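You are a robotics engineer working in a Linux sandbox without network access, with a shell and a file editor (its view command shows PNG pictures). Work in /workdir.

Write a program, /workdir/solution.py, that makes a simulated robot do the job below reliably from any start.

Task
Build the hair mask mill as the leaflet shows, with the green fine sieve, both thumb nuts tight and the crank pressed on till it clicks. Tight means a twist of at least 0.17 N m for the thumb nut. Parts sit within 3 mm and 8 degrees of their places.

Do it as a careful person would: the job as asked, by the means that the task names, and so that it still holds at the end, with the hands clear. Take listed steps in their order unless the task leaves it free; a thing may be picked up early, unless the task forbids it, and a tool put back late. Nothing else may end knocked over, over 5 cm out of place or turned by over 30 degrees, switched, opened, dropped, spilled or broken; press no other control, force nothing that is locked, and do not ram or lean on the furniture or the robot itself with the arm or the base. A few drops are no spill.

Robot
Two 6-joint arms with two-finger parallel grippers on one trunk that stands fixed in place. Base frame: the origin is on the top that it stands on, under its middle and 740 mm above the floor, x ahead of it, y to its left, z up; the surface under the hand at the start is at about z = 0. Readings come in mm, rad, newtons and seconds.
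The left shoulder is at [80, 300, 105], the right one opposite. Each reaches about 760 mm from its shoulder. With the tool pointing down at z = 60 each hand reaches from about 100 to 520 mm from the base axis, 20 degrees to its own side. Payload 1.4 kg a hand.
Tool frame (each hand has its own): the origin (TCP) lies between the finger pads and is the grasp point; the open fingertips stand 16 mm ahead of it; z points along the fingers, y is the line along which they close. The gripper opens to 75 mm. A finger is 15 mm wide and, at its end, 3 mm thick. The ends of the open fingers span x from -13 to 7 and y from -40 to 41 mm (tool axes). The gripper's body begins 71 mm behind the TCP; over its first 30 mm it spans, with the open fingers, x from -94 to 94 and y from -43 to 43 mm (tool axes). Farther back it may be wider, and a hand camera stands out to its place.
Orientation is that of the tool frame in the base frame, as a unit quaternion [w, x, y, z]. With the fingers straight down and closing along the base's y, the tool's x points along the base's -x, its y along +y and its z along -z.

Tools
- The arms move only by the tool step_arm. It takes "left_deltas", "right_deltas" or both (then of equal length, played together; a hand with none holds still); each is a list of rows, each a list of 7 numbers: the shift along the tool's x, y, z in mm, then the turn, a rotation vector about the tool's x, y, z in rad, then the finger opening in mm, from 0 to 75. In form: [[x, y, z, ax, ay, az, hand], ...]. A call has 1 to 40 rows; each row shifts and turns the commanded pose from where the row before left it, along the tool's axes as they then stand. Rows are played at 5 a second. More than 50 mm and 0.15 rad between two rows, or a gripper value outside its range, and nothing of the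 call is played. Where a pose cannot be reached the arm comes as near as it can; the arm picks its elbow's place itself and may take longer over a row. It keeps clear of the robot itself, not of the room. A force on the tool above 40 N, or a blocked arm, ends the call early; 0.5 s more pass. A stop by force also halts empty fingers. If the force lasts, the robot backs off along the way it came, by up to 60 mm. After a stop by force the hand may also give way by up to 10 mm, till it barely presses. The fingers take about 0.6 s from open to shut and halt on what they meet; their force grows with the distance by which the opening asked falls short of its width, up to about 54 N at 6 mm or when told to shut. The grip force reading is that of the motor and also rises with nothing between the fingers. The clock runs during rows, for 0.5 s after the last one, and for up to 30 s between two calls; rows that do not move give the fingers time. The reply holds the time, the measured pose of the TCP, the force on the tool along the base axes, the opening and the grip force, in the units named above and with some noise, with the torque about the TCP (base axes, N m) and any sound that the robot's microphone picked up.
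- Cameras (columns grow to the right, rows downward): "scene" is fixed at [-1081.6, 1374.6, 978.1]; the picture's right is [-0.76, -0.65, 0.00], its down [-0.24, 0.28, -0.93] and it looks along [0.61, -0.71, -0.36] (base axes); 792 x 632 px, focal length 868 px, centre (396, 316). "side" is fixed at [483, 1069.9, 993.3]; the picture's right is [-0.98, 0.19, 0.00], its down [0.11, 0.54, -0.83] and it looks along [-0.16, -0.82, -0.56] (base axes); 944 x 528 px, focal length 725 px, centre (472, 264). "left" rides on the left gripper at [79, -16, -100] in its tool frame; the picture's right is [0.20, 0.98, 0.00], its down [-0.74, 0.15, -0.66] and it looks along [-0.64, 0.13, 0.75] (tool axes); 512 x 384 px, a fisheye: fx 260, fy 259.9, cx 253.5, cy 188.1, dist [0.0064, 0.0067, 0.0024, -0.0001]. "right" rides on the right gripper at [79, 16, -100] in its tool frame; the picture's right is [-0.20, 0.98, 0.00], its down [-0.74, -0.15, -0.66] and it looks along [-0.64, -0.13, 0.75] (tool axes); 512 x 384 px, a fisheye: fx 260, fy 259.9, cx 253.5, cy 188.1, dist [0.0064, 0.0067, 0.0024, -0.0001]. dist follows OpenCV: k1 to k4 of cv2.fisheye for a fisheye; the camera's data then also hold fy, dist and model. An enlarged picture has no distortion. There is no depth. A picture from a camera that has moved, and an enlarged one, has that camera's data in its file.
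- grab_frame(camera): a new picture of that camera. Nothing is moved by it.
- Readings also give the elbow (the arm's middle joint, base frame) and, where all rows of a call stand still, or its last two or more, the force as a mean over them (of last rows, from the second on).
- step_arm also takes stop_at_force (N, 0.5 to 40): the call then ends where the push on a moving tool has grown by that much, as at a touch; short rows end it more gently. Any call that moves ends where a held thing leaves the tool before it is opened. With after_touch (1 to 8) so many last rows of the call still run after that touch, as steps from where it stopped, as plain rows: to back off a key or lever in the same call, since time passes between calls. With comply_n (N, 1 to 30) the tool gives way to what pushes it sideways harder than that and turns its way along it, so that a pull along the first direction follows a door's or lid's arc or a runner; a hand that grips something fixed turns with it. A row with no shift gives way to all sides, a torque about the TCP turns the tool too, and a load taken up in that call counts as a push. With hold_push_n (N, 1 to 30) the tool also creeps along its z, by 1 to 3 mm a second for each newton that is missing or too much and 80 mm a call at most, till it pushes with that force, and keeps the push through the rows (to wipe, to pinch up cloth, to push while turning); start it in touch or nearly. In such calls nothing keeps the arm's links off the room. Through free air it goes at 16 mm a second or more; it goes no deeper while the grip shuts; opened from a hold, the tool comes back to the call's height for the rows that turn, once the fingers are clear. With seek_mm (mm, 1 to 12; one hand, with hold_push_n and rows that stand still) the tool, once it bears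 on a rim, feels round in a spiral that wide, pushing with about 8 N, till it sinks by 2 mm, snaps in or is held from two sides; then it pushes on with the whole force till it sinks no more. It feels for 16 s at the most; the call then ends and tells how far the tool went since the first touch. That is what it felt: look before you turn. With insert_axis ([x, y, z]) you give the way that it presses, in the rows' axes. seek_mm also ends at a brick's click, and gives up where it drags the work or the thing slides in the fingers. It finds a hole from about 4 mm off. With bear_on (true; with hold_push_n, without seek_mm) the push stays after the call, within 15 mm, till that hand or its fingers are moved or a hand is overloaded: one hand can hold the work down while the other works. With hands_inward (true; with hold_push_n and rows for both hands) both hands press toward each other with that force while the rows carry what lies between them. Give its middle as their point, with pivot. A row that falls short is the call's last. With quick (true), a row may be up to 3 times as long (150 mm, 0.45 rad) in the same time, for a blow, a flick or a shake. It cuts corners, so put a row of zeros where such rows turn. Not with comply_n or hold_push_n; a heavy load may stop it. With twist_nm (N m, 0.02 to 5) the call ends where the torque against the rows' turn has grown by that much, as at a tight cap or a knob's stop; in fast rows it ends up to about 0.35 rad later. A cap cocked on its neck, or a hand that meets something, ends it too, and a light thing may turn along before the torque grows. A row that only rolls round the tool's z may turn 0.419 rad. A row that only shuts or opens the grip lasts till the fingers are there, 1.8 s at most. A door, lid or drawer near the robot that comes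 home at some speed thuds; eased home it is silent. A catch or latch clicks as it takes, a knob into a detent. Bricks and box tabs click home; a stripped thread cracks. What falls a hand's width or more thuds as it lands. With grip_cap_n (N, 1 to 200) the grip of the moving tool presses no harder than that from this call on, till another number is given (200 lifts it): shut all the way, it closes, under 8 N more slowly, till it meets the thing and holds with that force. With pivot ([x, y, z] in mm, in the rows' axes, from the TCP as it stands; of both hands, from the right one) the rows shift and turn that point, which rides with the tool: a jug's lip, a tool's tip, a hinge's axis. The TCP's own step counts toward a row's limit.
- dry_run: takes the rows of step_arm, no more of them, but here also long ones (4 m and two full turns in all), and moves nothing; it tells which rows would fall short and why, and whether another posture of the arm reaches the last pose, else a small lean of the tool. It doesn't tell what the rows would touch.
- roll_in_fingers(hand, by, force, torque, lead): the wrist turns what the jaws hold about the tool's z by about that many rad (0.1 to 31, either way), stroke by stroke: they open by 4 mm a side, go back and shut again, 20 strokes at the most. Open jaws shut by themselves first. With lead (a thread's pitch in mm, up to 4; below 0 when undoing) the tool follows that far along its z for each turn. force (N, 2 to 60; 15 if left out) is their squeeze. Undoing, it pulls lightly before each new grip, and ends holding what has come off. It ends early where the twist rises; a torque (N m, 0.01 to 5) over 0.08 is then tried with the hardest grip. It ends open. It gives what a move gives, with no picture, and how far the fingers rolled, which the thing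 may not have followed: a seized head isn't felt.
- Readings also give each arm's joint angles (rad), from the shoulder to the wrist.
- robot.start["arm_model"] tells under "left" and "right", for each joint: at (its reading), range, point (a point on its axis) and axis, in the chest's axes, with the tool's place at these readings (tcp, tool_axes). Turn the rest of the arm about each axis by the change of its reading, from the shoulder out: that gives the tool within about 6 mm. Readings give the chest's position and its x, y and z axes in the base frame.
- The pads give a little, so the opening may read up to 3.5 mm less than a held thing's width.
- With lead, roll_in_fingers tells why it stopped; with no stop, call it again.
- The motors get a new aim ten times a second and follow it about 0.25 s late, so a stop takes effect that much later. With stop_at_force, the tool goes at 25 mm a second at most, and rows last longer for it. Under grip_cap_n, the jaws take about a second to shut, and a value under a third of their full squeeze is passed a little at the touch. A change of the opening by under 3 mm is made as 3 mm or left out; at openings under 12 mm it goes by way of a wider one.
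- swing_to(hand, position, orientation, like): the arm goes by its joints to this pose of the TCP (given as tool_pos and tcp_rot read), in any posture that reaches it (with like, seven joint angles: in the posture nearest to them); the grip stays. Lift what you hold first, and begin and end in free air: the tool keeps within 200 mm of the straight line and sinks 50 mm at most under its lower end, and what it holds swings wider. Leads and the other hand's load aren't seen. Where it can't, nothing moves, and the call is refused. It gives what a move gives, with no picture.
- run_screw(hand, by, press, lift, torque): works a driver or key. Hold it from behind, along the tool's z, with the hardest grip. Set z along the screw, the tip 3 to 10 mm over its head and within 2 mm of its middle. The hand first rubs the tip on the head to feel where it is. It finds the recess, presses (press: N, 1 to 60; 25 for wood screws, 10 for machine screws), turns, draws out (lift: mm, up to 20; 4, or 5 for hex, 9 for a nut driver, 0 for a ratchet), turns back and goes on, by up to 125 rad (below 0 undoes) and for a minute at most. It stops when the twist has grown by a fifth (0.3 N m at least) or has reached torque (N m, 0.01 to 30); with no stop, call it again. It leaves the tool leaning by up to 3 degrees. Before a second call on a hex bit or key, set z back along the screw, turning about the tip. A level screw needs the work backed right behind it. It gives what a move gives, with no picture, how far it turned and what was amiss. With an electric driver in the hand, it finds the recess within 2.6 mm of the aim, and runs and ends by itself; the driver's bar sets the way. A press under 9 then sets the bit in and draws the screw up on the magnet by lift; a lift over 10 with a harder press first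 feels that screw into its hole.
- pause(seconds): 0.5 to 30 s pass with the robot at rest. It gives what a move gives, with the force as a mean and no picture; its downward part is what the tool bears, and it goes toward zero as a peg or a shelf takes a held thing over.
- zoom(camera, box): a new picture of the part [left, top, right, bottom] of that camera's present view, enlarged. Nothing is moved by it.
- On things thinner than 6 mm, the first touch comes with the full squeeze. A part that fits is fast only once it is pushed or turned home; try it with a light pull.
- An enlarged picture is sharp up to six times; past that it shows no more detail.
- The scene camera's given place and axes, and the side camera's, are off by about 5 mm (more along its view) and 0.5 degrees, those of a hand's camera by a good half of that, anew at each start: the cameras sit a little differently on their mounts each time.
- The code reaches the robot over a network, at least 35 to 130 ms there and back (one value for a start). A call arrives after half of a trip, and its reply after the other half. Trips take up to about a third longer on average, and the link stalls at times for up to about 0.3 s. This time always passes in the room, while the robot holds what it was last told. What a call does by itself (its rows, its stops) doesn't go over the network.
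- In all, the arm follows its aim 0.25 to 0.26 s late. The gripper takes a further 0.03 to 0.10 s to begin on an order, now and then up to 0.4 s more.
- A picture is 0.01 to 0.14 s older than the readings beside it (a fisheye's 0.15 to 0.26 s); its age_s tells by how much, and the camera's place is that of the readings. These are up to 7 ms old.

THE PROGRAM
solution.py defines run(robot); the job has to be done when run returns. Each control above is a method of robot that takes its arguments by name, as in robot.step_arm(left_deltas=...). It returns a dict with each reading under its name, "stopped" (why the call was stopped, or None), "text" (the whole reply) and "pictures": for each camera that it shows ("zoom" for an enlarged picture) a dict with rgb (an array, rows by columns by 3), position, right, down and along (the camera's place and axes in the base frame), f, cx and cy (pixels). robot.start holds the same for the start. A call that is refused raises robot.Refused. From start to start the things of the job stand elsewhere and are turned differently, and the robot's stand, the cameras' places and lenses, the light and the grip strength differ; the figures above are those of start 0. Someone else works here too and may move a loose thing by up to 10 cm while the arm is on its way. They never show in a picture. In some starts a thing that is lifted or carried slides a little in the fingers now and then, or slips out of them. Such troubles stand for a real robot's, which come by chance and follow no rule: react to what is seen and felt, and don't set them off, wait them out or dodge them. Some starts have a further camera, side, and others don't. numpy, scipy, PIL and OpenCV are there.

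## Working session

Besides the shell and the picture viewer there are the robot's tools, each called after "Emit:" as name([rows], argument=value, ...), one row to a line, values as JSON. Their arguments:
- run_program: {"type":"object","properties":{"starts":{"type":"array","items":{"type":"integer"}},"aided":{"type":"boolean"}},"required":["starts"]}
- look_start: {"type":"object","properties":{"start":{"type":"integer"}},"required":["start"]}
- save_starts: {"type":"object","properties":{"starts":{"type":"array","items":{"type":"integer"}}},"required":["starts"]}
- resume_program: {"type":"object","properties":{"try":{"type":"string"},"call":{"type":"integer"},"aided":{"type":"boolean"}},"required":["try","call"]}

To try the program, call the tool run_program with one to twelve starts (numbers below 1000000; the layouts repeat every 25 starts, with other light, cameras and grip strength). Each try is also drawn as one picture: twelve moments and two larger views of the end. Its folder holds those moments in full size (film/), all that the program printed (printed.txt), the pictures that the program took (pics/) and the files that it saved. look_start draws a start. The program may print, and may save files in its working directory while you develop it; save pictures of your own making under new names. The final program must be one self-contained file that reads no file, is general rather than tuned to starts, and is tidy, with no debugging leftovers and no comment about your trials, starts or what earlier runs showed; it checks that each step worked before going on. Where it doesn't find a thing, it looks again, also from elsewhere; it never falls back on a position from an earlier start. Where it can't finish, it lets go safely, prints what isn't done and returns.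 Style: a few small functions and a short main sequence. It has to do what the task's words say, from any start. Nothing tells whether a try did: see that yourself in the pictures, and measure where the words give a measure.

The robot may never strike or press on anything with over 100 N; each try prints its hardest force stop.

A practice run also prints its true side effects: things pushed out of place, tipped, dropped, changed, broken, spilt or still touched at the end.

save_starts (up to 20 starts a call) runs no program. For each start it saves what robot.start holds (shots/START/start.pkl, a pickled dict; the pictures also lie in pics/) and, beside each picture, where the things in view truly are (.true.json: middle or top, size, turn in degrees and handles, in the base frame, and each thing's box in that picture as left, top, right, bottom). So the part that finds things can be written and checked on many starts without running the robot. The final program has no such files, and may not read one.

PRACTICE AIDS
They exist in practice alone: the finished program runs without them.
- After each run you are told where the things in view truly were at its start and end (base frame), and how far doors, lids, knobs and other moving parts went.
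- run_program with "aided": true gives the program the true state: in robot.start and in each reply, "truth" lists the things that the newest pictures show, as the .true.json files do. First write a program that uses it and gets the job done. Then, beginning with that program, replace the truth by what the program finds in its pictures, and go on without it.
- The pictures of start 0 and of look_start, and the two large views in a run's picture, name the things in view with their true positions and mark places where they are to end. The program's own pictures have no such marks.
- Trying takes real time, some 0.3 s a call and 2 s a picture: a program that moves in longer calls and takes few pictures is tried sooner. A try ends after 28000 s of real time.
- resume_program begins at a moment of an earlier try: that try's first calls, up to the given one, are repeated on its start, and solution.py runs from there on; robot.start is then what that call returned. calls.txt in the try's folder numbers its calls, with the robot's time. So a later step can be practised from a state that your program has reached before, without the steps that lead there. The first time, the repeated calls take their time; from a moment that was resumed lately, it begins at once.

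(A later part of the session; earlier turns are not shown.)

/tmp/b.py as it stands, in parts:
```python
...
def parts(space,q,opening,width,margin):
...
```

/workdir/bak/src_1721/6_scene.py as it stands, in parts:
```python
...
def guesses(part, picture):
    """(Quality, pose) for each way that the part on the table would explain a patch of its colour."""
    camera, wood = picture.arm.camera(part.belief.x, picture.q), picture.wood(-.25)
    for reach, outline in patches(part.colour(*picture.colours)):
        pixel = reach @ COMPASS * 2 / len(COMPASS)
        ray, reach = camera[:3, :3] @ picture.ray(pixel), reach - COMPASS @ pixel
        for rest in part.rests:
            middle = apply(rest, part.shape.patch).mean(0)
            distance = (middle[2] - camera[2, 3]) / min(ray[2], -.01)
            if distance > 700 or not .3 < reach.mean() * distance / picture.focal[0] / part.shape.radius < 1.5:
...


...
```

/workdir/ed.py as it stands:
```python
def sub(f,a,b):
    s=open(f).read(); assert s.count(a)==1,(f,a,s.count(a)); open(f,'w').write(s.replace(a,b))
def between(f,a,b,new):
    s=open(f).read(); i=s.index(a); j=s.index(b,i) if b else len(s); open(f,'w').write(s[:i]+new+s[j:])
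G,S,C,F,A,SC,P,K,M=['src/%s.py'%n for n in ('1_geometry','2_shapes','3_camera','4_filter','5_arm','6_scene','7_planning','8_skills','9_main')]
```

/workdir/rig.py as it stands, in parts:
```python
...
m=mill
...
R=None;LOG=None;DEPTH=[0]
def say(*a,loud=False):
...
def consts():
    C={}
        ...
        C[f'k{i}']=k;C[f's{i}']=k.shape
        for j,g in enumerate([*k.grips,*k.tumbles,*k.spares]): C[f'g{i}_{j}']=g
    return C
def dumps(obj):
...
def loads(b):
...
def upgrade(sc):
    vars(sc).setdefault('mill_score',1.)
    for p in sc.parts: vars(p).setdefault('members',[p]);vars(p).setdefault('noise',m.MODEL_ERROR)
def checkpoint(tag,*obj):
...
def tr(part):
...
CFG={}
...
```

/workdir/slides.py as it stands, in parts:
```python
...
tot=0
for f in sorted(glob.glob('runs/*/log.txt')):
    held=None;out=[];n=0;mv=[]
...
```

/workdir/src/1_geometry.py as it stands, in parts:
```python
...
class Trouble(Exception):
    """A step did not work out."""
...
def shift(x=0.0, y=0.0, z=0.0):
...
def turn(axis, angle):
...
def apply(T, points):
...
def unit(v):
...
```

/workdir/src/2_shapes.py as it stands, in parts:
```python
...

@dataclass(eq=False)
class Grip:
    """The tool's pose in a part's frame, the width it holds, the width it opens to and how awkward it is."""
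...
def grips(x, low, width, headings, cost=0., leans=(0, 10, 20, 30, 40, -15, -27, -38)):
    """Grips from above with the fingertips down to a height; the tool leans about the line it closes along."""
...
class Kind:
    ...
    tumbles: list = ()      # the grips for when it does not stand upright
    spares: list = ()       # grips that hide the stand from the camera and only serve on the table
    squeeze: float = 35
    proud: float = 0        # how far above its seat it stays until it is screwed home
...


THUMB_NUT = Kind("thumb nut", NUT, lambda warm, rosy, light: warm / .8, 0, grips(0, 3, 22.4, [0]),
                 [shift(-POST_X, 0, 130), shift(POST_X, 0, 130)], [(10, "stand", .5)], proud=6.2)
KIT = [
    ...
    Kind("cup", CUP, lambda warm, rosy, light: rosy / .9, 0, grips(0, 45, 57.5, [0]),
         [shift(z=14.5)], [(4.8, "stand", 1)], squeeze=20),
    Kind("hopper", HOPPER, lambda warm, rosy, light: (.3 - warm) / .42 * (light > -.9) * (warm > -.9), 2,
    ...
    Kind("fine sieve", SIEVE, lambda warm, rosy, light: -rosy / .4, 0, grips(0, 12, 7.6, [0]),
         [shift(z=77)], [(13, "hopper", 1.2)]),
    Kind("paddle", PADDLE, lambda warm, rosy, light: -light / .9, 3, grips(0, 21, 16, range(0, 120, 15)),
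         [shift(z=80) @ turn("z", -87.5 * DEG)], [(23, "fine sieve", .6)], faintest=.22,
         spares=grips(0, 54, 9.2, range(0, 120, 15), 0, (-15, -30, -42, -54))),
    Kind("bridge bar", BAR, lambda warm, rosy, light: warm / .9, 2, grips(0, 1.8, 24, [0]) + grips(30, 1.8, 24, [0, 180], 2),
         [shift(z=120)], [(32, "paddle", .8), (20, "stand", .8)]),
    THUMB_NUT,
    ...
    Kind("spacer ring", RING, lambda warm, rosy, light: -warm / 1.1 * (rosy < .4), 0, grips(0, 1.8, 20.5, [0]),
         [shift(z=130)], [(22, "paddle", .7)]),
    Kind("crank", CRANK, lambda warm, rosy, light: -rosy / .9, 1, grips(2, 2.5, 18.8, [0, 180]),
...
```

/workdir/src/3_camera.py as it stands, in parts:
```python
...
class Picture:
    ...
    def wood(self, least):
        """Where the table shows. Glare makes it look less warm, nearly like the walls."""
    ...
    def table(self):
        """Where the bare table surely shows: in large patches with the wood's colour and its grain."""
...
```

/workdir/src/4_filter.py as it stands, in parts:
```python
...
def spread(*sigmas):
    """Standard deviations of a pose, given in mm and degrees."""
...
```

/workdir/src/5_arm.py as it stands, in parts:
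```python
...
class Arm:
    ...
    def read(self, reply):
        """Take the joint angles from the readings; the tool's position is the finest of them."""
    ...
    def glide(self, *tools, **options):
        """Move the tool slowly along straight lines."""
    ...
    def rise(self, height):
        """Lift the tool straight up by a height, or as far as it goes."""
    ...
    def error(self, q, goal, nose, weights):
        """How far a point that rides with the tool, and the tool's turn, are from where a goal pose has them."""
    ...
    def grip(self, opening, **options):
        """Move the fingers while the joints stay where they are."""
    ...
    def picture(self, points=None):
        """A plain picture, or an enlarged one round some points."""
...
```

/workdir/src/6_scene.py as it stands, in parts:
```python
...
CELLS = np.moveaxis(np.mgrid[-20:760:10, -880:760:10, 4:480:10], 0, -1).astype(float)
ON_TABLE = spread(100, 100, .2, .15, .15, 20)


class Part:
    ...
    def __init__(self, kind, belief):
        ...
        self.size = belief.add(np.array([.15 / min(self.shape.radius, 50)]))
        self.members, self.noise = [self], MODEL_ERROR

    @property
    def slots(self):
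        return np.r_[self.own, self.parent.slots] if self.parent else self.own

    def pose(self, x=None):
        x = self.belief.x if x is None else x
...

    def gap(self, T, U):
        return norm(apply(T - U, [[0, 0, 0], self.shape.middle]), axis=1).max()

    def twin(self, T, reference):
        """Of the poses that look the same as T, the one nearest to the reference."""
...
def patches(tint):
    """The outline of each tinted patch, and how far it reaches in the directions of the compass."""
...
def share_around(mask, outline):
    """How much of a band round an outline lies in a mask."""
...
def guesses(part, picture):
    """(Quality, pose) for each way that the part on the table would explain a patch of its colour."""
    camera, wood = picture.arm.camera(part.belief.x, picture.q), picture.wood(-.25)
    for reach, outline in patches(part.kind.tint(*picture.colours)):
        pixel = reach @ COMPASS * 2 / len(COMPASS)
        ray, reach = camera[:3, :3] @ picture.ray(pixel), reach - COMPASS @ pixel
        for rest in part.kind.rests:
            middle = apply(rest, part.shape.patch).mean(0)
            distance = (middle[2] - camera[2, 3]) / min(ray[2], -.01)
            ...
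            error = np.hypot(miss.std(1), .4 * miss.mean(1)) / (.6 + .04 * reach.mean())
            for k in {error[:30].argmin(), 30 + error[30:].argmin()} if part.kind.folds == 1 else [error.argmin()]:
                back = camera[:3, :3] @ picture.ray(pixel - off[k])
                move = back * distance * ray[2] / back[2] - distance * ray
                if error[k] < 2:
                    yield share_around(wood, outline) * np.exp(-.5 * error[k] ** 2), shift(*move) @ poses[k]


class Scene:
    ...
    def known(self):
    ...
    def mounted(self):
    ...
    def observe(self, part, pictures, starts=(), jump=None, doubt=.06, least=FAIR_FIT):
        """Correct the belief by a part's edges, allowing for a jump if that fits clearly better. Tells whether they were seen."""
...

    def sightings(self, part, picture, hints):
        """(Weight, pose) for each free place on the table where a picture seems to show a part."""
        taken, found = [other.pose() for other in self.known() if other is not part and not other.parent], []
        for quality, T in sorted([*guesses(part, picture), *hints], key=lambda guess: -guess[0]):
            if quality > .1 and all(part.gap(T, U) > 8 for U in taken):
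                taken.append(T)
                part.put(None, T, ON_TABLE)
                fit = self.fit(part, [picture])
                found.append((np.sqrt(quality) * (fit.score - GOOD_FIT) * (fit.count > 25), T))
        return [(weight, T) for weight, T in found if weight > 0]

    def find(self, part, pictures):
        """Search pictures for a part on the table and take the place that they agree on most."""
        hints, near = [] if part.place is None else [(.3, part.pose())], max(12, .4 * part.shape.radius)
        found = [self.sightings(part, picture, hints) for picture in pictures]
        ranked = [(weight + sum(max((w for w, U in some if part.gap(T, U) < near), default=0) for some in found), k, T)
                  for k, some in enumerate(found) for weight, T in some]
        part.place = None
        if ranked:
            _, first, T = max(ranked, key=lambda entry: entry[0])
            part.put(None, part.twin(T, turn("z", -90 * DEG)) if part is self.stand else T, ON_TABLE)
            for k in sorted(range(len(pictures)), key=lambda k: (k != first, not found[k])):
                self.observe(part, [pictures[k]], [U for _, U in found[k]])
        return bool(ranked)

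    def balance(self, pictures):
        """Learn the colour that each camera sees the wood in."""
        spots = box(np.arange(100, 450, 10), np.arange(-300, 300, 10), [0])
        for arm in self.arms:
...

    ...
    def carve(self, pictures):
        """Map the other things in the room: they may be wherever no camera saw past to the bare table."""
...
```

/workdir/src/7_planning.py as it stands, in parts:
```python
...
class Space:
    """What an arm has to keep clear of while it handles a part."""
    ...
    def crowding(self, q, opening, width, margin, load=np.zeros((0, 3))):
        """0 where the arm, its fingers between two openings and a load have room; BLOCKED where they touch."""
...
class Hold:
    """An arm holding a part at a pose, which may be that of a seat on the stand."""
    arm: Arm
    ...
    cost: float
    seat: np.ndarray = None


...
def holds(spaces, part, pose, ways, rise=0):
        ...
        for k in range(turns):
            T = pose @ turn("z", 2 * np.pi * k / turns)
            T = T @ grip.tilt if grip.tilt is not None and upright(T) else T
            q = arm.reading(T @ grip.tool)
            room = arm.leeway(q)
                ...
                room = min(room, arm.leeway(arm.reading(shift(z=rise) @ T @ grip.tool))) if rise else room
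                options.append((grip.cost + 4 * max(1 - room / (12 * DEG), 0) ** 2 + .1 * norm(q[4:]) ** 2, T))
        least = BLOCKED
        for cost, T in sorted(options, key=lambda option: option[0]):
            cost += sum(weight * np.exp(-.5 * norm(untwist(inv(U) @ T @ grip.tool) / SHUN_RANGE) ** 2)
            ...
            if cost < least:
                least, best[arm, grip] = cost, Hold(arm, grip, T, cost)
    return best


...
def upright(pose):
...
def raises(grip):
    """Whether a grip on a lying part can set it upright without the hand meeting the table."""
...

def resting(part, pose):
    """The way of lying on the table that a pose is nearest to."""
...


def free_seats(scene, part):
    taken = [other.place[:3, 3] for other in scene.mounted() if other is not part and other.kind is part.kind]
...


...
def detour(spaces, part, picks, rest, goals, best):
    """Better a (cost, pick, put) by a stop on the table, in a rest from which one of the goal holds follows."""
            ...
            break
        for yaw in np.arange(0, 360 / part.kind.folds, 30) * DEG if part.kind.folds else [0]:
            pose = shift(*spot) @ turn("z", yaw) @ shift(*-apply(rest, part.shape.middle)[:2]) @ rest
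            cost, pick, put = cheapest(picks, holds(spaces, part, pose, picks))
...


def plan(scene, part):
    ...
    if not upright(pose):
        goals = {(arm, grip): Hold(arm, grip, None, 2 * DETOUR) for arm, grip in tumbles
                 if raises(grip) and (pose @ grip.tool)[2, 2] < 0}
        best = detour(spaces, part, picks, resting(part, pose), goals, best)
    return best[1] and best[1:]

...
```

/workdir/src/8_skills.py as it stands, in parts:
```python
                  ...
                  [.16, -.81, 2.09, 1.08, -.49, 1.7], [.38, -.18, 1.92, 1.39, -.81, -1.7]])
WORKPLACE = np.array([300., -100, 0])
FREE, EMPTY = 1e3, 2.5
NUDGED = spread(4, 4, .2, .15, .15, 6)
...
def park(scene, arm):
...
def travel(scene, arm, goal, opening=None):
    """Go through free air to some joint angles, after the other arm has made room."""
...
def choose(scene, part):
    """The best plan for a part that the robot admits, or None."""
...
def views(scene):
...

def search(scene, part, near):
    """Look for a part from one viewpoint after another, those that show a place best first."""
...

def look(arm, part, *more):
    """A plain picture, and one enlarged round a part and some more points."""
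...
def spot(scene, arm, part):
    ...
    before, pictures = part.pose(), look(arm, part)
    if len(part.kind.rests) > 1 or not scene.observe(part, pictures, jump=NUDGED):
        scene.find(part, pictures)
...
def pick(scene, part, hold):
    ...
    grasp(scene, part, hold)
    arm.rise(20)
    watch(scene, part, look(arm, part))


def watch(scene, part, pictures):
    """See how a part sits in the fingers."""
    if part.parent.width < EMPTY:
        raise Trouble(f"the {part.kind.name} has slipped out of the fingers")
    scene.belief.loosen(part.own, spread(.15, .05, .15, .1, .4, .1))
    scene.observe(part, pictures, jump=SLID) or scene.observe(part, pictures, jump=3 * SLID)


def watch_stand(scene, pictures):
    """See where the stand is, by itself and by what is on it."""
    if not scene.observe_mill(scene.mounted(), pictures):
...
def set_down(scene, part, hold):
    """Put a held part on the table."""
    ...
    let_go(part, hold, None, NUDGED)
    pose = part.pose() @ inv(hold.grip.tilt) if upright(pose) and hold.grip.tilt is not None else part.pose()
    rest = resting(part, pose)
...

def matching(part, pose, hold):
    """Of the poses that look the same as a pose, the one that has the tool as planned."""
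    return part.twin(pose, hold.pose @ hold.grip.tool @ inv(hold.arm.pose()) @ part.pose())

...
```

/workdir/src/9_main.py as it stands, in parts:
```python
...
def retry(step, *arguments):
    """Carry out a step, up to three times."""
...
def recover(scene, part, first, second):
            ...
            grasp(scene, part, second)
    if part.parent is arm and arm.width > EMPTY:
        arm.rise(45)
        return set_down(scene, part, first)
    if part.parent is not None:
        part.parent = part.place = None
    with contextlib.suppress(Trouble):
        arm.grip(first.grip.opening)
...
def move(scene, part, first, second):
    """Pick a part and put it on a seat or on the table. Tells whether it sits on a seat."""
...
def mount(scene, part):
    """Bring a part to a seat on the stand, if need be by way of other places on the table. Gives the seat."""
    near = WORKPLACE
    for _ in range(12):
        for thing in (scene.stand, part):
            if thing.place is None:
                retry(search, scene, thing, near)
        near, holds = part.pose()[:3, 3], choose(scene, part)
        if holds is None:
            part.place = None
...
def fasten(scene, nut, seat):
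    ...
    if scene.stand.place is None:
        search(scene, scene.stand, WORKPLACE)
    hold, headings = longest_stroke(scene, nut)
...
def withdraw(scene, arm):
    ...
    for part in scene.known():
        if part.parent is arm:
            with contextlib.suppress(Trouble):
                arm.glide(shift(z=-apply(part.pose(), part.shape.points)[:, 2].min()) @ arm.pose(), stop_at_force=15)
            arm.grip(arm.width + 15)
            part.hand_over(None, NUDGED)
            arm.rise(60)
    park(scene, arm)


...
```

View /workdir/pics/a.png

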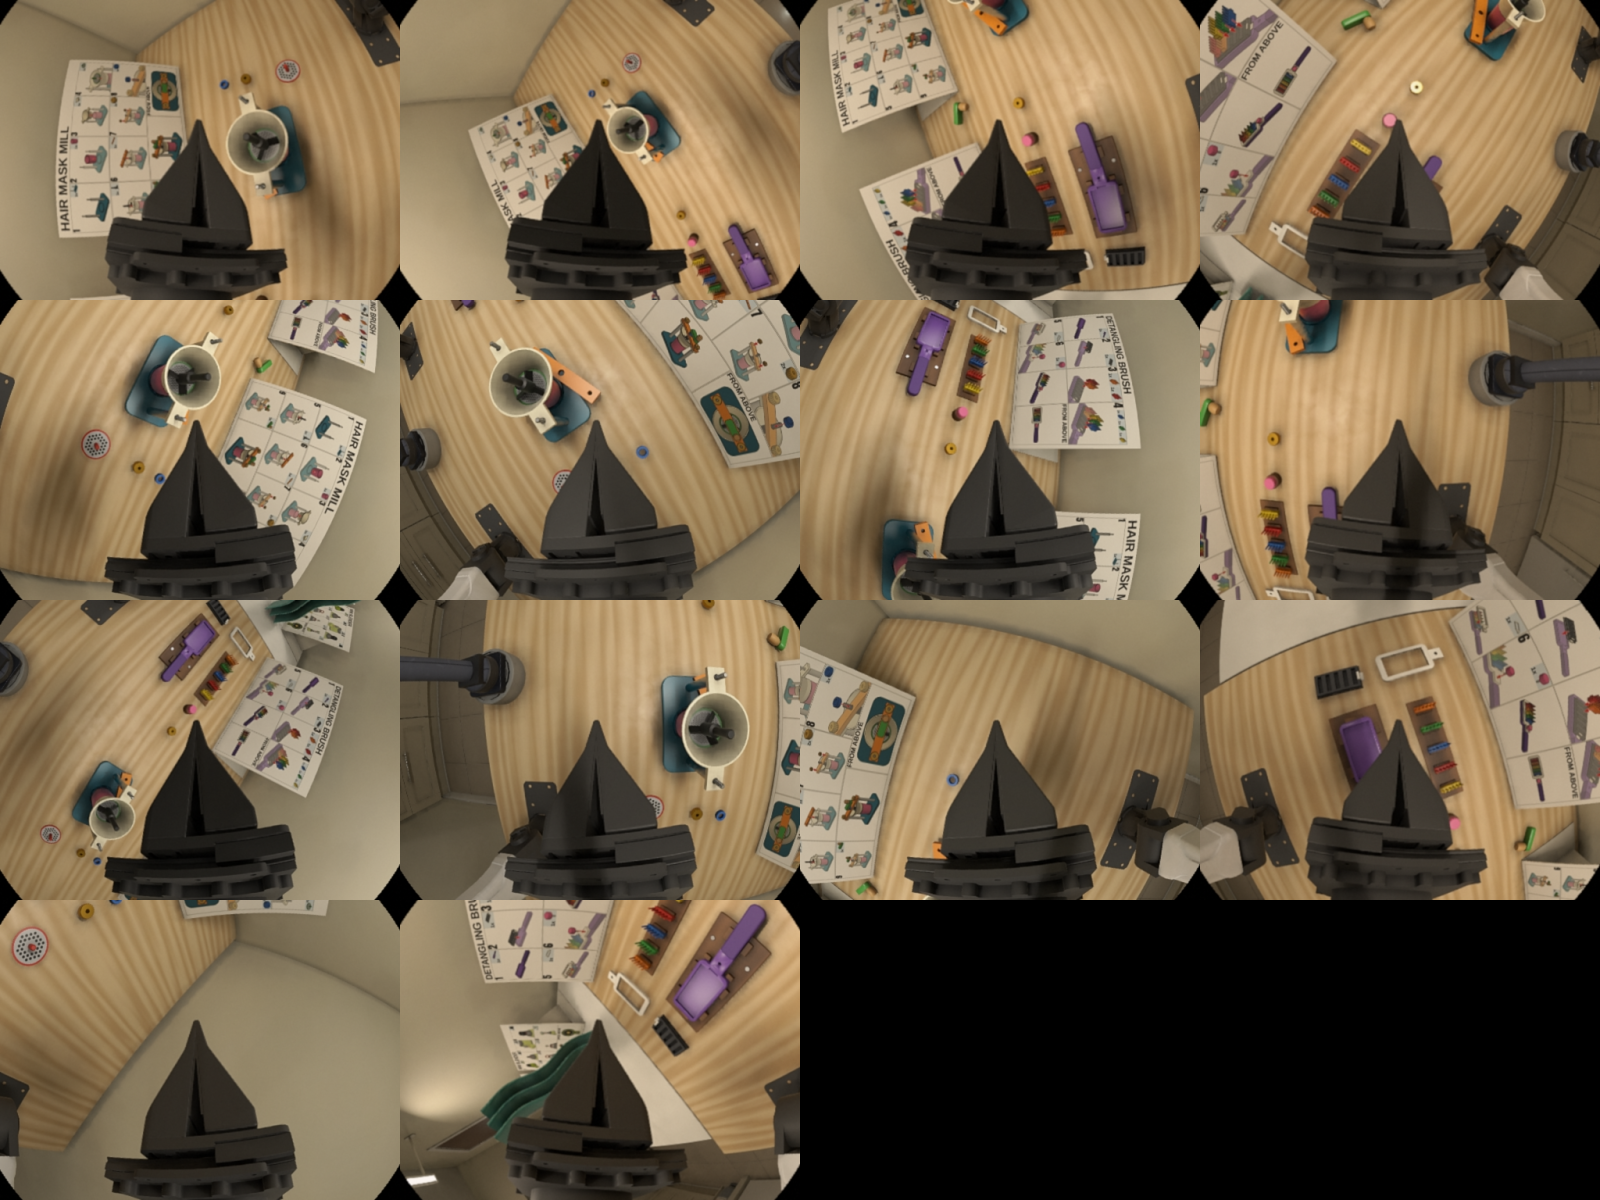

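```bash
cd /workdir && cp -r src bak/c12 && cat > /tmp/e.py <<'EOF'
from ed import *
# shapes
sub(S,'''@dataclass(eq=False)
class Kind:''','''def tipped(shape, angle):
    """The pose of a shape on the table when it has tipped over its rim by some degrees, about y."""
    T = turn("y", angle * DEG)
    x, _, z = shape.points[apply(T, shape.points)[:, 2].argmin()]
    return shift(x) @ T @ shift(-x, 0, -z)


def toppled(shape, height, width, short, *angles):
    """How a part may lie after a fall, and grips across its axis that can set it down a little short of upright."""
    slants = (short + angles[0]) / 2 + np.sign(short) * np.array([-8, 0, 8, 22, 35, 50, 78, 86])
    return {"falls": tuple(tipped(shape, angle) for angle in angles),
            "tumbles": [Grip(shift(z=height) @ turn("y", np.pi - slant * DEG) @ turn("z", roll) @ shift(z=4 - FINGERTIP),
                             width, min(width + 18, 75), 0., tipped(shape, short)) for slant in slants for roll in (0, np.pi)]}


@dataclass(eq=False)
class Kind:''')
sub(S,'''    spares: list = ()       # grips that hide the stand from the camera and only serve on the table
''','''    falls: tuple = ()       # more ways it may lie, after a fall
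    spares: list = ()       # grips that only serve on the table
''')
sub(S,'''[(10, "stand", .5)], proud=6.2)''','''[(10, "stand", .5)], proud=6.2,
                 **toppled(NUT, 8.5, 22.4, 22, 90, 180))''')
sub(S,'''[(4.8, "stand", 1)], squeeze=20),''','''[(4.8, "stand", 1)], squeeze=20, **toppled(CUP, 35, 55.5, 20, 86, 180)),''')
sub(S,'''[(13, "hopper", 1.2)]),''','''[(13, "hopper", 1.2)], **toppled(SIEVE, 1.5, 52, 62, 135)),''')
sub(S,'''(-15, -30, -42, -54))),''','''(-15, -30, -42, -54)), **toppled(PADDLE, 25, 16, -17, -100)),''')
sub(S,'''[(32, "paddle", .8), (20, "stand", .8)]),''','''[(32, "paddle", .8), (20, "stand", .8)], spares=grips(60, 1.8, 24, [0, 180], 5)),''')
sub(S,'''[(22, "paddle", .7)]),''','''[(22, "paddle", .7)], **toppled(RING, 4.5, 20.5, 35, 90)),''')
# scene
sub(SC,'''ON_TABLE = spread(100, 100, .2, .15, .15, 20)
''','''ON_TABLE, ASKEW = spread(100, 100, .2, .15, .15, 20), spread(8, 8, 8, 8, 8, 8)
WORKPLACE = np.array([300., -100, 0])
''')
sub(K,'''WORKPLACE = np.array([300., -100, 0])
''','')
sub(SC,'''        self.members, self.noise = [self], MODEL_ERROR
''','''        self.members, self.noise = [self], MODEL_ERROR
        self.near, self.fallen, self.searches = WORKPLACE, False, 0

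    @property
    def rests(self):
        return self.kind.rests + self.kind.falls if self.fallen else self.kind.rests
''')
sub(SC,'''[[0, 0, 0], self.shape.middle]), axis=1).max()''','''[[0, 0, 0], [0, 0, 20], self.shape.middle]), axis=1).max()''')
sub(SC,'''    camera, wood = picture.arm.camera(part.belief.x, picture.q), picture.wood(-.25)
''','''    camera, ground = picture.arm.camera(part.belief.x, picture.q), picture.wood(-.25)
    ground |= part.fallen and KIT[0].tint(*picture.colours) > .5
''')
sub(SC,'''        for rest in part.kind.rests:
''','''        for rest in part.rests:
''')
sub(SC,'''            for k in {error[:30].argmin(), 30 + error[30:].argmin()} if part.kind.folds == 1 else [error.argmin()]:
''','''            lopsided = part.kind.folds == 1 or abs(rest[2, 2]) < .9
            for k in {error[:30].argmin(), 30 + error[30:].argmin()} if lopsided else [error.argmin()]:
''')
sub(SC,'''share_around(wood, outline)''','''share_around(ground, outline)''')
sub(SC,'''                part.put(None, T, ON_TABLE)
                fit = self.fit(part, [picture])''','''                part.put(None, T, ON_TABLE + ASKEW * part.fallen)
                fit = self.fit(part, [picture])''')
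sub(SC,'''        part.place = None
        if ranked:''','''        part.place, part.score = None, 1.
        if ranked:''')
sub(SC,'''[U for _, U in found[k]])''','''[U for _, U in found[k]], ASKEW if part.fallen else None)''')
# planning
sub(P,'''    """An arm holding a part at a pose, which may be that of a seat on the stand."""''','''    """An arm holding a part at a pose, which may be that of a seat on the stand. Let go, the part takes the pose rest."""''')
sub(P,'''    seat: np.ndarray = None
''','''    rest: np.ndarray = None
    seat: np.ndarray = None
''')
sub(P,'''            T = pose @ turn("z", 2 * np.pi * k / turns)
            T = T @ grip.tilt if grip.tilt is not None and upright(T) else T
''','''            rest = pose @ turn("z", 2 * np.pi * k / turns)
            T = rest @ grip.tilt if grip.tilt is not None and upright(rest) else rest
''')
sub(P,'''+ .1 * norm(q[4:]) ** 2, T))''','''+ .1 * norm(q[4:]) ** 2, T, rest))''')
sub(P,'''        for cost, T in sorted(options''','''        for cost, T, rest in sorted(options''')
sub(P,'''Hold(arm, grip, T, cost)''','''Hold(arm, grip, T, cost, rest)''')
between(P,'def resting(','def free_seats','')
sub(P,'''        for yaw in np.arange(0, 360 / part.kind.folds, 30) * DEG if part.kind.folds else [0]:
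''','''        for yaw in np.arange(0, 360 / (part.kind.folds or 12) if upright(rest) else 360, 30) * DEG:
''')
sub(P,'''        goals = {(arm, grip): Hold(arm, grip, None, 2 * DETOUR) for arm, grip in tumbles
                 if raises(grip) and (pose @ grip.tool)[2, 2] < 0}
        best = detour(spaces, part, picks, resting(part, pose), goals, best)
''','''        side = max((rest for rest in part.rests if abs(rest[2, 2]) < .9), key=lambda rest: rest[2, :3] @ pose[2, :3])
        goals = {(arm, grip): Hold(arm, grip, None, 2 * DETOUR) for arm, grip in tumbles
                 if raises(grip) and (side @ grip.tool)[2, 2] < 0}
        best = detour(spaces, part, picks, side, goals, best)
''')
# skills
between(K,'def search(','def look(','''def lookouts(scene, place, count):
    """Roomy viewpoints that show a place on the table well, each from another side."""
    options, chosen = [], []
    for arm in scene.arms:
        space = Space(scene, arm)
        for view, swing, mirror in itertools.product(VIEWS, (-.8, -.4, 0, .4), (1, -1)):
            q = view * [-arm.side, 1, 1, 1, mirror, mirror] + [swing * arm.side, 0, 0, 0, 0, 0]
            camera = arm.camera(scene.belief.x, q)
            X = apply(inv(camera), place)
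            if space.crowding(q, 0, 0, 25) < .3:
                remoteness = norm(X) * (1 + 4 * norm(unit(X) - unit(np.array([0, -.3, 1]))) ** 2)
                options.append((remoteness + 100 * (norm(arm.q - PARKED) < .1), unit(camera[:3, 3] - place), arm, q))
    for _ in options[:count]:
        chosen.append(min(options, key=lambda new: new[0] + sum(600 * np.exp(-norm(new[1] - old[1]) ** 2 / .15) for old in chosen)))
    return [option[2:] for option in chosen]


def search(scene, part):
    """Look for a part round where it was, then all over the table. A part that is hard to find is looked at longer."""
    pictures, counts = [], (2, 4, 7, 14, 21)[min(part.searches, 3):]
    part.searches += 1
    for arm, view in lookouts(scene, part.near, 7) + views(scene):
        travel(scene, arm, view, 0)
        pictures.append(arm.picture())
        if len(pictures) in counts and scene.find(part, pictures):
            return scene.carve(pictures)
    part.fallen = part is not scene.stand
    raise Trouble(f"the {part.kind.name} was not found")


''')
sub(K,'''    if len(part.kind.rests) > 1 or not''','''    if part.fallen or len(part.rests) > 1 or not''')
sub(K,'''    arm.rise(20)
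    watch(scene, part, look(arm, part))
''','''    arm.rise(20)
    watch(scene, part, look(arm, part))
    draw_clear(scene, part)


def draw_clear(scene, part):
    """Draw a held part out sideways if it is under or right beside the mill."""
    mill = np.concatenate([apply(other.pose(), other.shape.points) for other in scene.mounted()])
    above, points = cKDTree(mill[mill[:, 2] > 30, :2]), apply(part.pose(), part.shape.points[::5])[:, :2]
    steps = [length * way for length in (0, 15, 30, 45, 60) for way in COMPASS]
    step = max(steps, key=lambda step: min(above.query(points + step)[0].min(), 18) - .1 * norm(step))
    if step.any():
        part.parent.glide(shift(*step) @ part.parent.pose())
''')
between(K,'''    pose = part.pose() @ inv(hold.grip.tilt) if''','''

def matching''','''    part.put(None, shift(*(part.pose() - hold.pose)[:2, 3]) @ hold.rest, ON_TABLE)
''')
# main
sub(M,'''    if part.parent is arm and arm.width > EMPTY:
        arm.rise(45)
        return set_down(scene, part, first)
    if part.parent is not None:
        part.parent = part.place = None
''','''    if part.parent is arm:
        arm.grip(0)
    if part.parent is arm and arm.width > EMPTY:
        arm.rise(45)
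        return set_down(scene, part, first)
    if part.parent is not None:
        part.near, part.fallen, part.parent, part.place = arm.pose()[:3, 3] * [1, 1, 0], True, None, None
''')
sub(M,'''    near = WORKPLACE
    for _ in range(12):''','''    for _ in range(12):''')
sub(M,'''                retry(search, scene, thing, near)
        near, holds = part.pose()[:3, 3], choose(scene, part)
''','''                retry(search, scene, thing)
            thing.near = thing.pose()[:3, 3]
        holds = choose(scene, part)
''')
sub(M,'''search(scene, scene.stand, WORKPLACE)''','''search(scene, scene.stand)''')
s=open('rig.py').read()
s=s.replace("vars(p).setdefault('noise',m.MODEL_ERROR)","vars(p).setdefault('noise',m.MODEL_ERROR);[vars(p).setdefault(k,v) for k,v in dict(near=m.WORKPLACE,fallen=False,searches=0).items()]")
s=s.replace("for j,g in enumerate([*k.grips,*k.tumbles,*k.spares])","for j,g in enumerate([*k.grips,*k.spares,*k.tumbles])")
open('rig.py','w').write(s)
EOF
./r /tmp/e.py; cat > f1.py <<'EOF'
"""find fallen parts offline in the last pictures of the drop runs"""
import rig,glob,sys,time,re,ast,numpy as np,cv2
from rig import m
class Fake: n=0;truth=None
rig.R=Fake()
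for d in sorted(glob.glob('runs/041*')):
    scene,pics=rig.loads(open(glob.glob(d+'/ck/*fallen*')[0],'rb').read());rig.upgrade(scene)
    print(d)
    T={}
    for l in open(d+'/log.txt'):
        if ' FELL ' in l: T[l.split('FELL ')[1].split(' [')[0]]=l[l.index('[(['):].strip()
    for p in scene.parts[1:]:
        p.fallen=True;p.place=None;t=time.process_time()
        ok=scene.find(p,pics)
        if ok:
            P=p.pose();c=m.apply(P,(p.shape.low+p.shape.high)/2)
            print('  ',p.kind.name,c.round(),'tilt %.0f'%np.degrees(np.arccos(P[2,2].clip(-1,1))),'score %.2f'%p.score,T.get(p.kind.name),'%.0fs'%(time.process_time()-t))
        else: print('  ',p.kind.name,'NOT FOUND',T.get(p.kind.name))
    rig.LOG=None
    open('/tmp/fallen_%s.pkl'%d[-3:],'wb').write(rig.dumps((scene,pics)))
EOF
time ./r f1.py
```

```text
runs/041_start218
   cup [ 490. -192.   27.] tilt 86 score 0.63 [([483.0, -195.0, 27.0], 128.0, 86)] 3s
   hopper [ 474. -345.   23.] tilt 0 score 0.53 [([467.0, -347.0, 23.0], -70.0, 0)] 4s
   fine sieve [448.   4.  15.] tilt 1 score 0.65 [([442.0, 0.0, 13.0], -50.0, 0)] 7s
   paddle [ 155. -369.   36.] tilt 0 score 0.52 [([151.0, -362.0, 36.0], -175.0, 0)] 5s
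   bridge bar [205.   5.   5.] tilt 8 score 0.84 [([201.0, 3.0, 5.0], 144.0, 0)] 2s
   thumb nut [384.  68.   7.] tilt 0 score 0.83 [([380.0, 66.0, 7.0], -74.0, 0), ([425.0, -152.0, 7.0], 85.0, 0)] 8s
   thumb nut [384.  68.   7.] tilt 180 score 0.63 [([380.0, 66.0, 7.0], -74.0, 0), ([425.0, -152.0, 7.0], 85.0, 0)] 9s
   spacer ring [ 339. -394.   10.] tilt 90 score 0.68 [([331.0, -394.0, 10.0], -108.0, 90)] 5s
   crank [187. -95.  19.] tilt 0 score 0.75 [([182.0, -96.0, 19.0], -146.0, 0)] 10s
runs/041_start220
   cup [ 454. -195.   27.] tilt 86 score 0.66 [([448.0, -199.0, 27.0], -75.0, 86)] 3s
   hopper [ 389. -487.   23.] tilt 0 score 0.40 [([379.0, -488.0, 23.0], 142.0, 0)] 4s
   fine sieve [252. -45.  14.] tilt 5 score 0.59 [([254.0, -52.0, 13.0], 109.0, 0)] 7s
   paddle [ 146. -452.   36.] tilt 0 score 0.58 [([136.0, -456.0, 36.0], 11.0, 0)] 4s
   bridge bar [464.  18.   3.] tilt 1 score 0.38 [([461.0, 13.0, 5.0], -52.0, 180)] 2s
   thumb nut [ 256. -128.    4.] tilt 5 score 0.66 [([255.0, -37.0, 15.0], 142.0, 90), ([251.0, -130.0, 7.0], 87.0, 0)] 9s
   thumb nut [ 255. -128.    7.] tilt 180 score 0.73 [([255.0, -37.0, 15.0], 142.0, 90), ([251.0, -130.0, 7.0], 87.0, 0)] 9s
   spacer ring [ 198. -332.    4.] tilt 0 score 0.46 [([191.0, -331.0, 5.0], 93.0, 0)] 5s
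   crank [375. 136.   7.] tilt 90 score 0.66 [([373.0, 131.0, 10.0], 50.0, 90)] 6s
runs/041_start223
   cup [390. -97.  29.] tilt 0 score 0.68 [([389.0, -100.0, 29.0], -46.0, 0)] 4s
   hopper [ 386. -298.   23.] tilt 0 score 0.54 [([385.0, -299.0, 23.0], 179.0, 0)] 4s
   fine sieve [224. -37.  13.] tilt 0 score 0.79 [([225.0, -38.0, 13.0], -179.0, 0)] 6s
   paddle [ 306. -156.   36.] tilt 0 score 0.44 [([301.0, -161.0, 36.0], -93.0, 0)] 5s
   bridge bar [428.  42.   2.] tilt 2 score 0.36 [([429.0, 40.0, 5.0], -73.0, 0)] 3s
   thumb nut [272.  67.   5.] tilt 7 score 0.81 [([273.0, 64.0, 7.0], 138.0, 0), ([172.0, 169.0, 7.0], -3.0, 0)] 6s
   thumb nut [168. 171.   7.] tilt 0 score 0.78 [([273.0, 64.0, 7.0], 138.0, 0), ([172.0, 169.0, 7.0], -3.0, 0)] 6s
   spacer ring [ 148. -117.    5.] tilt 0 score 0.58 [([150.0, -117.0, 5.0], -84.0, 0)] 6s
   crank [463. 206.   6.] tilt 93 score 0.62 None 6s
runs/041_start232
   cup [214. -65.  26.] tilt 88 score 0.61 [([218.0, -63.0, 27.0], -143.0, 86)] 4s
   hopper [ 399. -250.   23.] tilt 0 score 0.51 [([401.0, -248.0, 23.0], -28.0, 0)] 4s
   fine sieve [ 233. -301.   13.] tilt 0 score 0.56 [([235.0, -299.0, 13.0], -96.0, 0)] 7s
   paddle [ 351. -424.   36.] tilt 0 score 0.41 [([349.0, -427.0, 36.0], -66.0, 0)] 5s
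   bridge bar [424.  55. -22.] tilt 29 score 0.62 [([410.0, 56.0, 5.0], -98.0, 0)] 4s
   thumb nut [415. 155.   7.] tilt 0 score 0.68 [([387.0, 114.0, 7.0], 127.0, 180), ([418.0, 155.0, 7.0], 52.0, 0)] 7s
   thumb nut [416. 155.   7.] tilt 180 score 0.41 [([387.0, 114.0, 7.0], 127.0, 180), ([418.0, 155.0, 7.0], 52.0, 0)] 7s
   spacer ring [349.  66.  12.] tilt 90 score 0.57 [([396.0, -259.0, 5.0], 118.0, 0)] 7s
   crank [ 416. -164.    6.] tilt 97 score 0.38 None 7s
real	3m22.955s
user	3m21.272s
sys	0m1.307s
```

```bash
cd /workdir && cat > /tmp/e.py <<'EOF'
from ed import *
between(SC,'''    def sightings(''','''    def balance(''','''    def sightings(self, part, picture, hints):
        """(Weight, pose) for each free place on the table where a picture seems to show a part."""
        others = [other.centre(other.pose()) for other in self.known() if other is not part and not other.parent]
        tried, found = [], []
        for quality, T in sorted([*guesses(part, picture), *hints], key=lambda guess: -guess[0]):
            free = all(norm(part.centre(T) - centre) > 12 for centre in others)
            if quality > .1 and free and all(part.gap(T, U) > 8 for U in tried):
                tried.append(T)
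                part.put(None, T, ON_TABLE + ASKEW * part.fallen)
                fit = self.fit(part, [picture])
                found.append((np.sqrt(quality) * (fit.score - GOOD_FIT) * (fit.count > 25), T))
        return [(weight, T) for weight, T in found if weight > 0]

    def find(self, part, pictures):
        """Search pictures for a part on the table and take the place that they agree on most."""
        hints, near = [] if part.place is None else [(.3, part.pose())], max(12, .4 * part.shape.radius)
        found = [self.sightings(part, picture, hints) for picture in pictures]
        ranked = [(weight + sum(max((w for w, U in some if part.gap(T, U) < near), default=0) for some in found), k, T)
                  for k, some in enumerate(found) for weight, T in some]
        part.place, part.score = None, 1.
        if ranked:
            _, first, T = max(ranked, key=lambda entry: entry[0])
            part.put(None, part.twin(T, turn("z", -90 * DEG)) if part is self.stand else T, ON_TABLE)
            for k in sorted(range(len(pictures)), key=lambda k: (k != first, not found[k])):
                self.observe(part, [pictures[k]], [U for _, U in found[k]], ASKEW if part.fallen and k == first else None)
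        return bool(ranked)

''')
sub(SC,'''    def gap(self, T, U):''','''    def centre(self, T):
        return apply(T, self.shape.middle)

    def gap(self, T, U):''')
EOF
./r /tmp/e.py; sed -i "s#for d in sorted(glob.glob('runs/041\*')):#for d in sorted(glob.glob('runs/041*'))[int(sys.argv[1])::2]:#" f1.py; (./r f1.py 0 > /tmp/a0 & ./r f1.py 1 > /tmp/a1; wait); cat /tmp/a0 /tmp/a1 | cut -c1-150
```

```text
runs/041_start218
   cup [ 490. -192.   27.] tilt 86 score 0.63 [([483.0, -195.0, 27.0], 128.0, 86)] 3s
   hopper [ 474. -345.   23.] tilt 0 score 0.53 [([467.0, -347.0, 23.0], -70.0, 0)] 3s
   fine sieve [445.   3.  13.] tilt 0 score 0.50 [([442.0, 0.0, 13.0], -50.0, 0)] 7s
   paddle [ 158. -363.   36.] tilt 0 score 0.52 [([151.0, -362.0, 36.0], -175.0, 0)] 5s
   bridge bar [206.   4.   5.] tilt 0 score 0.85 [([201.0, 3.0, 5.0], 144.0, 0)] 1s
   thumb nut [384.  68.   7.] tilt 0 score 0.81 [([380.0, 66.0, 7.0], -74.0, 0), ([425.0, -152.0, 7.0], 85.0, 0)] 9s
   thumb nut [ 431. -150.    7.] tilt 0 score 0.70 [([380.0, 66.0, 7.0], -74.0, 0), ([425.0, -152.0, 7.0], 85.0, 0)] 8s
   spacer ring [ 339. -394.   10.] tilt 90 score 0.68 [([331.0, -394.0, 10.0], -108.0, 90)] 5s
   crank [187. -95.  19.] tilt 0 score 0.75 [([182.0, -96.0, 19.0], -146.0, 0)] 10s
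runs/041_start223
   cup [390. -97.  29.] tilt 0 score 0.68 [([389.0, -100.0, 29.0], -46.0, 0)] 4s
   hopper [ 386. -298.   23.] tilt 0 score 0.54 [([385.0, -299.0, 23.0], 179.0, 0)] 2s
   fine sieve [224. -37.  13.] tilt 0 score 0.79 [([225.0, -38.0, 13.0], -179.0, 0)] 7s
   paddle [ 306. -156.   36.] tilt 0 score 0.44 [([301.0, -161.0, 36.0], -93.0, 0)] 4s
   bridge bar [428.  43.   5.] tilt 0 score 0.77 [([429.0, 40.0, 5.0], -73.0, 0)] 2s
   thumb nut [271.  66.   7.] tilt 0 score 0.81 [([273.0, 64.0, 7.0], 138.0, 0), ([172.0, 169.0, 7.0], -3.0, 0)] 7s
   thumb nut [168. 171.   7.] tilt 0 score 0.78 [([273.0, 64.0, 7.0], 138.0, 0), ([172.0, 169.0, 7.0], -3.0, 0)] 6s
   spacer ring [ 148. -117.    5.] tilt 0 score 0.57 [([150.0, -117.0, 5.0], -84.0, 0)] 6s
   crank [467. 205.  10.] tilt 90 score 0.62 None 6s
runs/041_start220
   cup [ 454. -195.   27.] tilt 86 score 0.66 [([448.0, -199.0, 27.0], -75.0, 86)] 3s
   hopper [ 389. -487.   23.] tilt 0 score 0.40 [([379.0, -488.0, 23.0], 142.0, 0)] 3s
   fine sieve [251. -45.  13.] tilt 0 score 0.61 [([254.0, -52.0, 13.0], 109.0, 0)] 7s
   paddle [ 140. -454.   36.] tilt 0 score 0.58 [([136.0, -456.0, 36.0], 11.0, 0)] 4s
   bridge bar [463.  18.   5.] tilt 0 score 0.45 [([461.0, 13.0, 5.0], -52.0, 180)] 1s
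   thumb nut [ 256. -129.    4.] tilt 9 score 0.68 [([255.0, -37.0, 15.0], 142.0, 90), ([251.0, -130.0, 7.0], 87.0, 0)] 10s
   thumb nut [259. -33.   7.] tilt 0 score 0.55 [([255.0, -37.0, 15.0], 142.0, 90), ([251.0, -130.0, 7.0], 87.0, 0)] 9s
   spacer ring [ 198. -332.    4.] tilt 0 score 0.46 [([191.0, -331.0, 5.0], 93.0, 0)] 5s
   crank [374. 136.  10.] tilt 90 score 0.67 [([373.0, 131.0, 10.0], 50.0, 90)] 7s
runs/041_start232
   cup [215. -65.  27.] tilt 86 score 0.62 [([218.0, -63.0, 27.0], -143.0, 86)] 3s
   hopper [ 399. -250.   23.] tilt 0 score 0.51 [([401.0, -248.0, 23.0], -28.0, 0)] 3s
   fine sieve [ 233. -301.   13.] tilt 0 score 0.56 [([235.0, -299.0, 13.0], -96.0, 0)] 6s
   paddle [ 351. -424.   36.] tilt 0 score 0.41 [([349.0, -427.0, 36.0], -66.0, 0)] 4s
   bridge bar [407.  56.   5.] tilt 0 score 0.81 [([410.0, 56.0, 5.0], -98.0, 0)] 2s
   thumb nut [415. 155.   7.] tilt 0 score 0.70 [([387.0, 114.0, 7.0], 127.0, 180), ([418.0, 155.0, 7.0], 52.0, 0)] 7s
   thumb nut [382. 114.   7.] tilt 0 score 0.60 [([387.0, 114.0, 7.0], 127.0, 180), ([418.0, 155.0, 7.0], 52.0, 0)] 6s
   spacer ring [335.  55.  10.] tilt 90 score 0.82 [([396.0, -259.0, 5.0], 118.0, 0)] 6s
   crank [ 415. -163.   10.] tilt 90 score 0.68 None 6s
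```

```bash
cd /workdir && cat > /tmp/e.py <<'EOF'
from ed import *
sub(SC,'''    ground |= part.fallen and KIT[0].tint(*picture.colours) > .5
    for reach, outline in patches(part.kind.tint(*picture.colours)):
''','''    tint = part.kind.tint(*picture.colours)
    ground |= part.fallen and (KIT[0].tint(*picture.colours) > .5) & (tint < .3)
    for reach, outline in patches(tint):
''')
EOF
./r /tmp/e.py; cp exp.py bak/exp_drop.py; cat > exp.py <<'EOF'
import rig
from rig import m,say
import numpy as np
DEG=np.pi/180
def main(scene,pics):
    for p in scene.parts[1:]:
        p.fallen=True;p.place=None;scene.find(p,pics)
    for i in rig.CFG['parts']:
        part=scene.parts[i]
        try:
            for _ in range(7):
                if part.place is None: m.search(scene,part)
                part.near=part.pose()[:3,3]
                holds=m.choose(scene,part)
                if holds is None: part.place=None;continue
                if holds[1].seat is not None:
                    if not m.move(scene,part,holds[0],holds[0]) and part.place is not None and m.upright(part.pose()) and part.gap(part.pose(),holds[0].pose)<15: break
                else: m.move(scene,part,*holds)
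        except m.Trouble as e: say('gave up',e,loud=True)
        for a in scene.arms: m.park(scene,a)
        rig.R.grab_frame(camera='scene')
        say('RESULT',part.kind.name,rig.tr(part),loud=True)
EOF
ls runs/041*/ck/*fallen*; echo '{"skip":1,"keep":1,"parts":[1,6,7],"from":[["041_start232",340,"fallen"]]}' > cfg.json
```

```text
runs/041_start218/ck/0334_fallen.pkl
runs/041_start220/ck/0333_fallen.pkl
runs/041_start223/ck/0317_fallen.pkl
runs/041_start232/ck/0340_fallen.pkl
```

Emit:
resume_program(try="041_start232", call=340, aided=true)

```text
start 232: the program ran to its end; ended at 497 s after 3 calls; force stops 0; side effects: none; picture: runs/042_start232/film.png
truly, at the start (base frame, mm): catch cup middle [157.0, 3.0, 29.0], turned -150.0 degrees; mill hopper middle [461.0, -352.0, 23.0], turned -83.0 degrees; fine sieve middle [227.0, -303.0, 13.0], turned -98.0 degrees; mill paddle middle [349.0, -429.0, 36.0], turned -53.0 degrees; bridge bar middle [453.0, 62.0, 5.0], turned -132.0 degrees; spacer ring middle [281.0, -371.0, 5.0], turned -90.0 degrees; thumb nut middle [355.0, 133.0, 7.0], turned -7.0 degrees; thumb nut middle [427.0, 216.0, 7.0], turned 64.0 degrees; crank middle [449.0, -78.0, 10.0], turned -91.0 degrees; thumb screw middle [396.0, 298.0, 16.0], turned -90.0 degrees; yellow comb row middle [411.0, 361.0, 21.0], turned -90.0 degrees; red comb row middle [411.0, 397.0, 21.0], turned -90.0 degrees; blue comb row middle [411.0, 433.0, 21.0], turned -90.0 degrees; brush back middle [291.0, 412.0, 16.0], turned -90.0 degrees; green comb row middle [411.0, 469.0, 21.0], turned -90.0 degrees; coarse sieve middle [266.0, -152.0, 13.0], turned -90.0 degrees
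truly, at the end (base frame, mm): catch cup middle [218.0, -63.0, 27.0], turned -143.0 degrees; mill hopper middle [401.0, -248.0, 23.0], turned -28.0 degrees; fine sieve middle [235.0, -299.0, 13.0], turned -96.0 degrees; mill paddle middle [349.0, -427.0, 36.0], turned -66.0 degrees; bridge bar middle [410.0, 56.0, 5.0], turned -98.0 degrees; spacer ring middle [396.0, -259.0, 5.0], turned 118.0 degrees; thumb nut middle [387.0, 114.0, 7.0], turned 127.0 degrees; thumb nut middle [418.0, 155.0, 7.0], turned 52.0 degrees; crank middle [417.0, -161.0, 10.0], turned -60.0 degrees; brush back middle [291.0, 412.0, 16.0], turned -90.0 degrees; thumb screw middle [396.0, 298.0, 16.0], turned -90.0 degrees; yellow comb row middle [411.0, 361.0, 21.0], turned -90.0 degrees; coarse sieve middle [266.0, -152.0, 13.0], turned -90.0 degrees; red comb row middle [411.0, 397.0, 21.0], turned -90.0 degrees; blue comb row middle [411.0, 433.0, 21.0], turned -90.0 degrees; green comb row middle [411.0, 469.0, 21.0], turned -90.0 degrees
 343   END Traceback (most recent call last):
  File "/workdir/rig.py", line 151, in run
    obj=loads(open(f,'rb').read());upgrade(obj[0]);main(*obj)
                                                   ~~~~^^^^^^
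  File "/workdir/exp.py", line 18, in main
    else: m.move(scene,part,*holds)
          ~~~~~~^^^^^^^^^^^^^^^^^^^
  File "/workdir/src/9_main.py", line 36, in move
    pick(scene, part, first)
    ~~~~^^^^^^^^^^^^^^^^^^^^
  File "/workdir/rig.py", line 63, in g
    try: r=f(*a,**k)
           ~^^^^^^^^
  File "/workdir/src/8_skills.py", line 134, in pick
    travel(scene, arm, arm.reach(gripping(part, hold, rise)), hold.grip.opening)
    ~~~~~~^^^^^^^^^^^^^^^^^^^^^^^^^^^^^^^^^^^^^^^^^^^^^^^^^^^^^^^^^^^^^^^^^^^^^^
  File "/workdir/src/8_skills.py", line 24, in travel
    arm.follow(Space(scene, arm).route(goal, max(arm.opening, opening or 0)), opening)
    ~~~~~~~~~~^^^^^^^^^^^^^^^^^^^^^^^^^^^^^^^^^^^^^^^^^^^^^^^^^^^^^^^^^^^^^^^^^^^^^^^^
  File "/workdir/rig.py", line 63, in g
    try: r=f(*a,**k)
           ~^^^^^^^^
  File "/workdir/src/5_arm.py", line 189, in follow
    self.send(aims + aims[-1:], opening, **options)
    ~~~~~~~~~^^^^^^^^^^^^^^^^^^^^^^^^^^^^^^^^^^^^^^
  File "/workdir/rig.py", line 61, in g
    if before: before(*a,**k)
               ~~~~~~^^^^^^^^
  File "/workdir/rig.py", line 124, in <lambda>
    wrap(m,'look',snap);wrap(m.Arm,'send',lambda *a,**k:snap() if 'pics' in LAST else None);LAST['snap']=snap
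                                                        ~~~~^^
  File "/workdir/rig.py", line 121, in snap
    cv2.imwrite(f'ov/{LAST["n"]:04d}.jpg',np.hstack([np.pad(i,((0,512-i.shape[0]),(0,0),(0,0))) for i in (overlay(sc,p) for p in pics)]))
                      ~~~~^^^^^
KeyError: 'n'

 343   calls 343 pics 0 t 0 wall 79 cpu 43
```

```bash
cd /workdir && sed -i 's/LAST\["n"\]:04d/LAST.get("n",0):04d/' rig.py
```

```text
(no output)
```

Emit:
resume_program(try="041_start232", call=340, aided=true)

```text
start 232: the program ran to its end; ended at 611 s after 111 calls; force stops 0; side effects: none; picture: runs/043_start232/film.png
truly, at the start (base frame, mm): catch cup middle [157.0, 3.0, 29.0], turned -150.0 degrees; mill hopper middle [461.0, -352.0, 23.0], turned -83.0 degrees; fine sieve middle [227.0, -303.0, 13.0], turned -98.0 degrees; mill paddle middle [349.0, -429.0, 36.0], turned -53.0 degrees; bridge bar middle [453.0, 62.0, 5.0], turned -132.0 degrees; spacer ring middle [281.0, -371.0, 5.0], turned -90.0 degrees; thumb nut middle [355.0, 133.0, 7.0], turned -7.0 degrees; thumb nut middle [427.0, 216.0, 7.0], turned 64.0 degrees; crank middle [449.0, -78.0, 10.0], turned -91.0 degrees; thumb screw middle [396.0, 298.0, 16.0], turned -90.0 degrees; yellow comb row middle [411.0, 361.0, 21.0], turned -90.0 degrees; red comb row middle [411.0, 397.0, 21.0], turned -90.0 degrees; blue comb row middle [411.0, 433.0, 21.0], turned -90.0 degrees; brush back middle [291.0, 412.0, 16.0], turned -90.0 degrees; green comb row middle [411.0, 469.0, 21.0], turned -90.0 degrees; coarse sieve middle [266.0, -152.0, 13.0], turned -90.0 degrees
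truly, at the end (base frame, mm): catch cup middle [177.0, -32.0, 29.0], turned -33.0 degrees; mill hopper middle [401.0, -248.0, 23.0], turned -28.0 degrees; fine sieve middle [235.0, -299.0, 13.0], turned -96.0 degrees; mill paddle middle [349.0, -427.0, 36.0], turned -66.0 degrees; bridge bar middle [410.0, 56.0, 5.0], turned -98.0 degrees; spacer ring middle [396.0, -259.0, 5.0], turned 118.0 degrees; thumb nut middle [388.0, 113.0, 7.0], turned 127.0 degrees; thumb nut middle [416.0, 156.0, 7.0], turned 51.0 degrees; crank middle [417.0, -161.0, 10.0], turned -60.0 degrees; brush back middle [291.0, 412.0, 16.0], turned -90.0 degrees; thumb screw middle [396.0, 298.0, 16.0], turned -90.0 degrees; coarse sieve middle [266.0, -152.0, 13.0], turned -90.0 degrees; yellow comb row middle [411.0, 361.0, 21.0], turned -90.0 degrees; red comb row middle [411.0, 397.0, 21.0], turned -90.0 degrees; blue comb row middle [411.0, 433.0, 21.0], turned -90.0 degrees; green comb row middle [411.0, 469.0, 21.0], turned -90.0 degrees
 395 RESULT cup true [177.0, -32.0, 29.0] y-33.0 t0
 423 RESULT thumb nut true [416.0, 156.0, 7.0] y51.0 t0
 451 RESULT thumb nut true [388.0, 113.0, 7.0] y127.0 t180
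 451 calls 451 pics 35 t 611 wall 251 cpu 54
```

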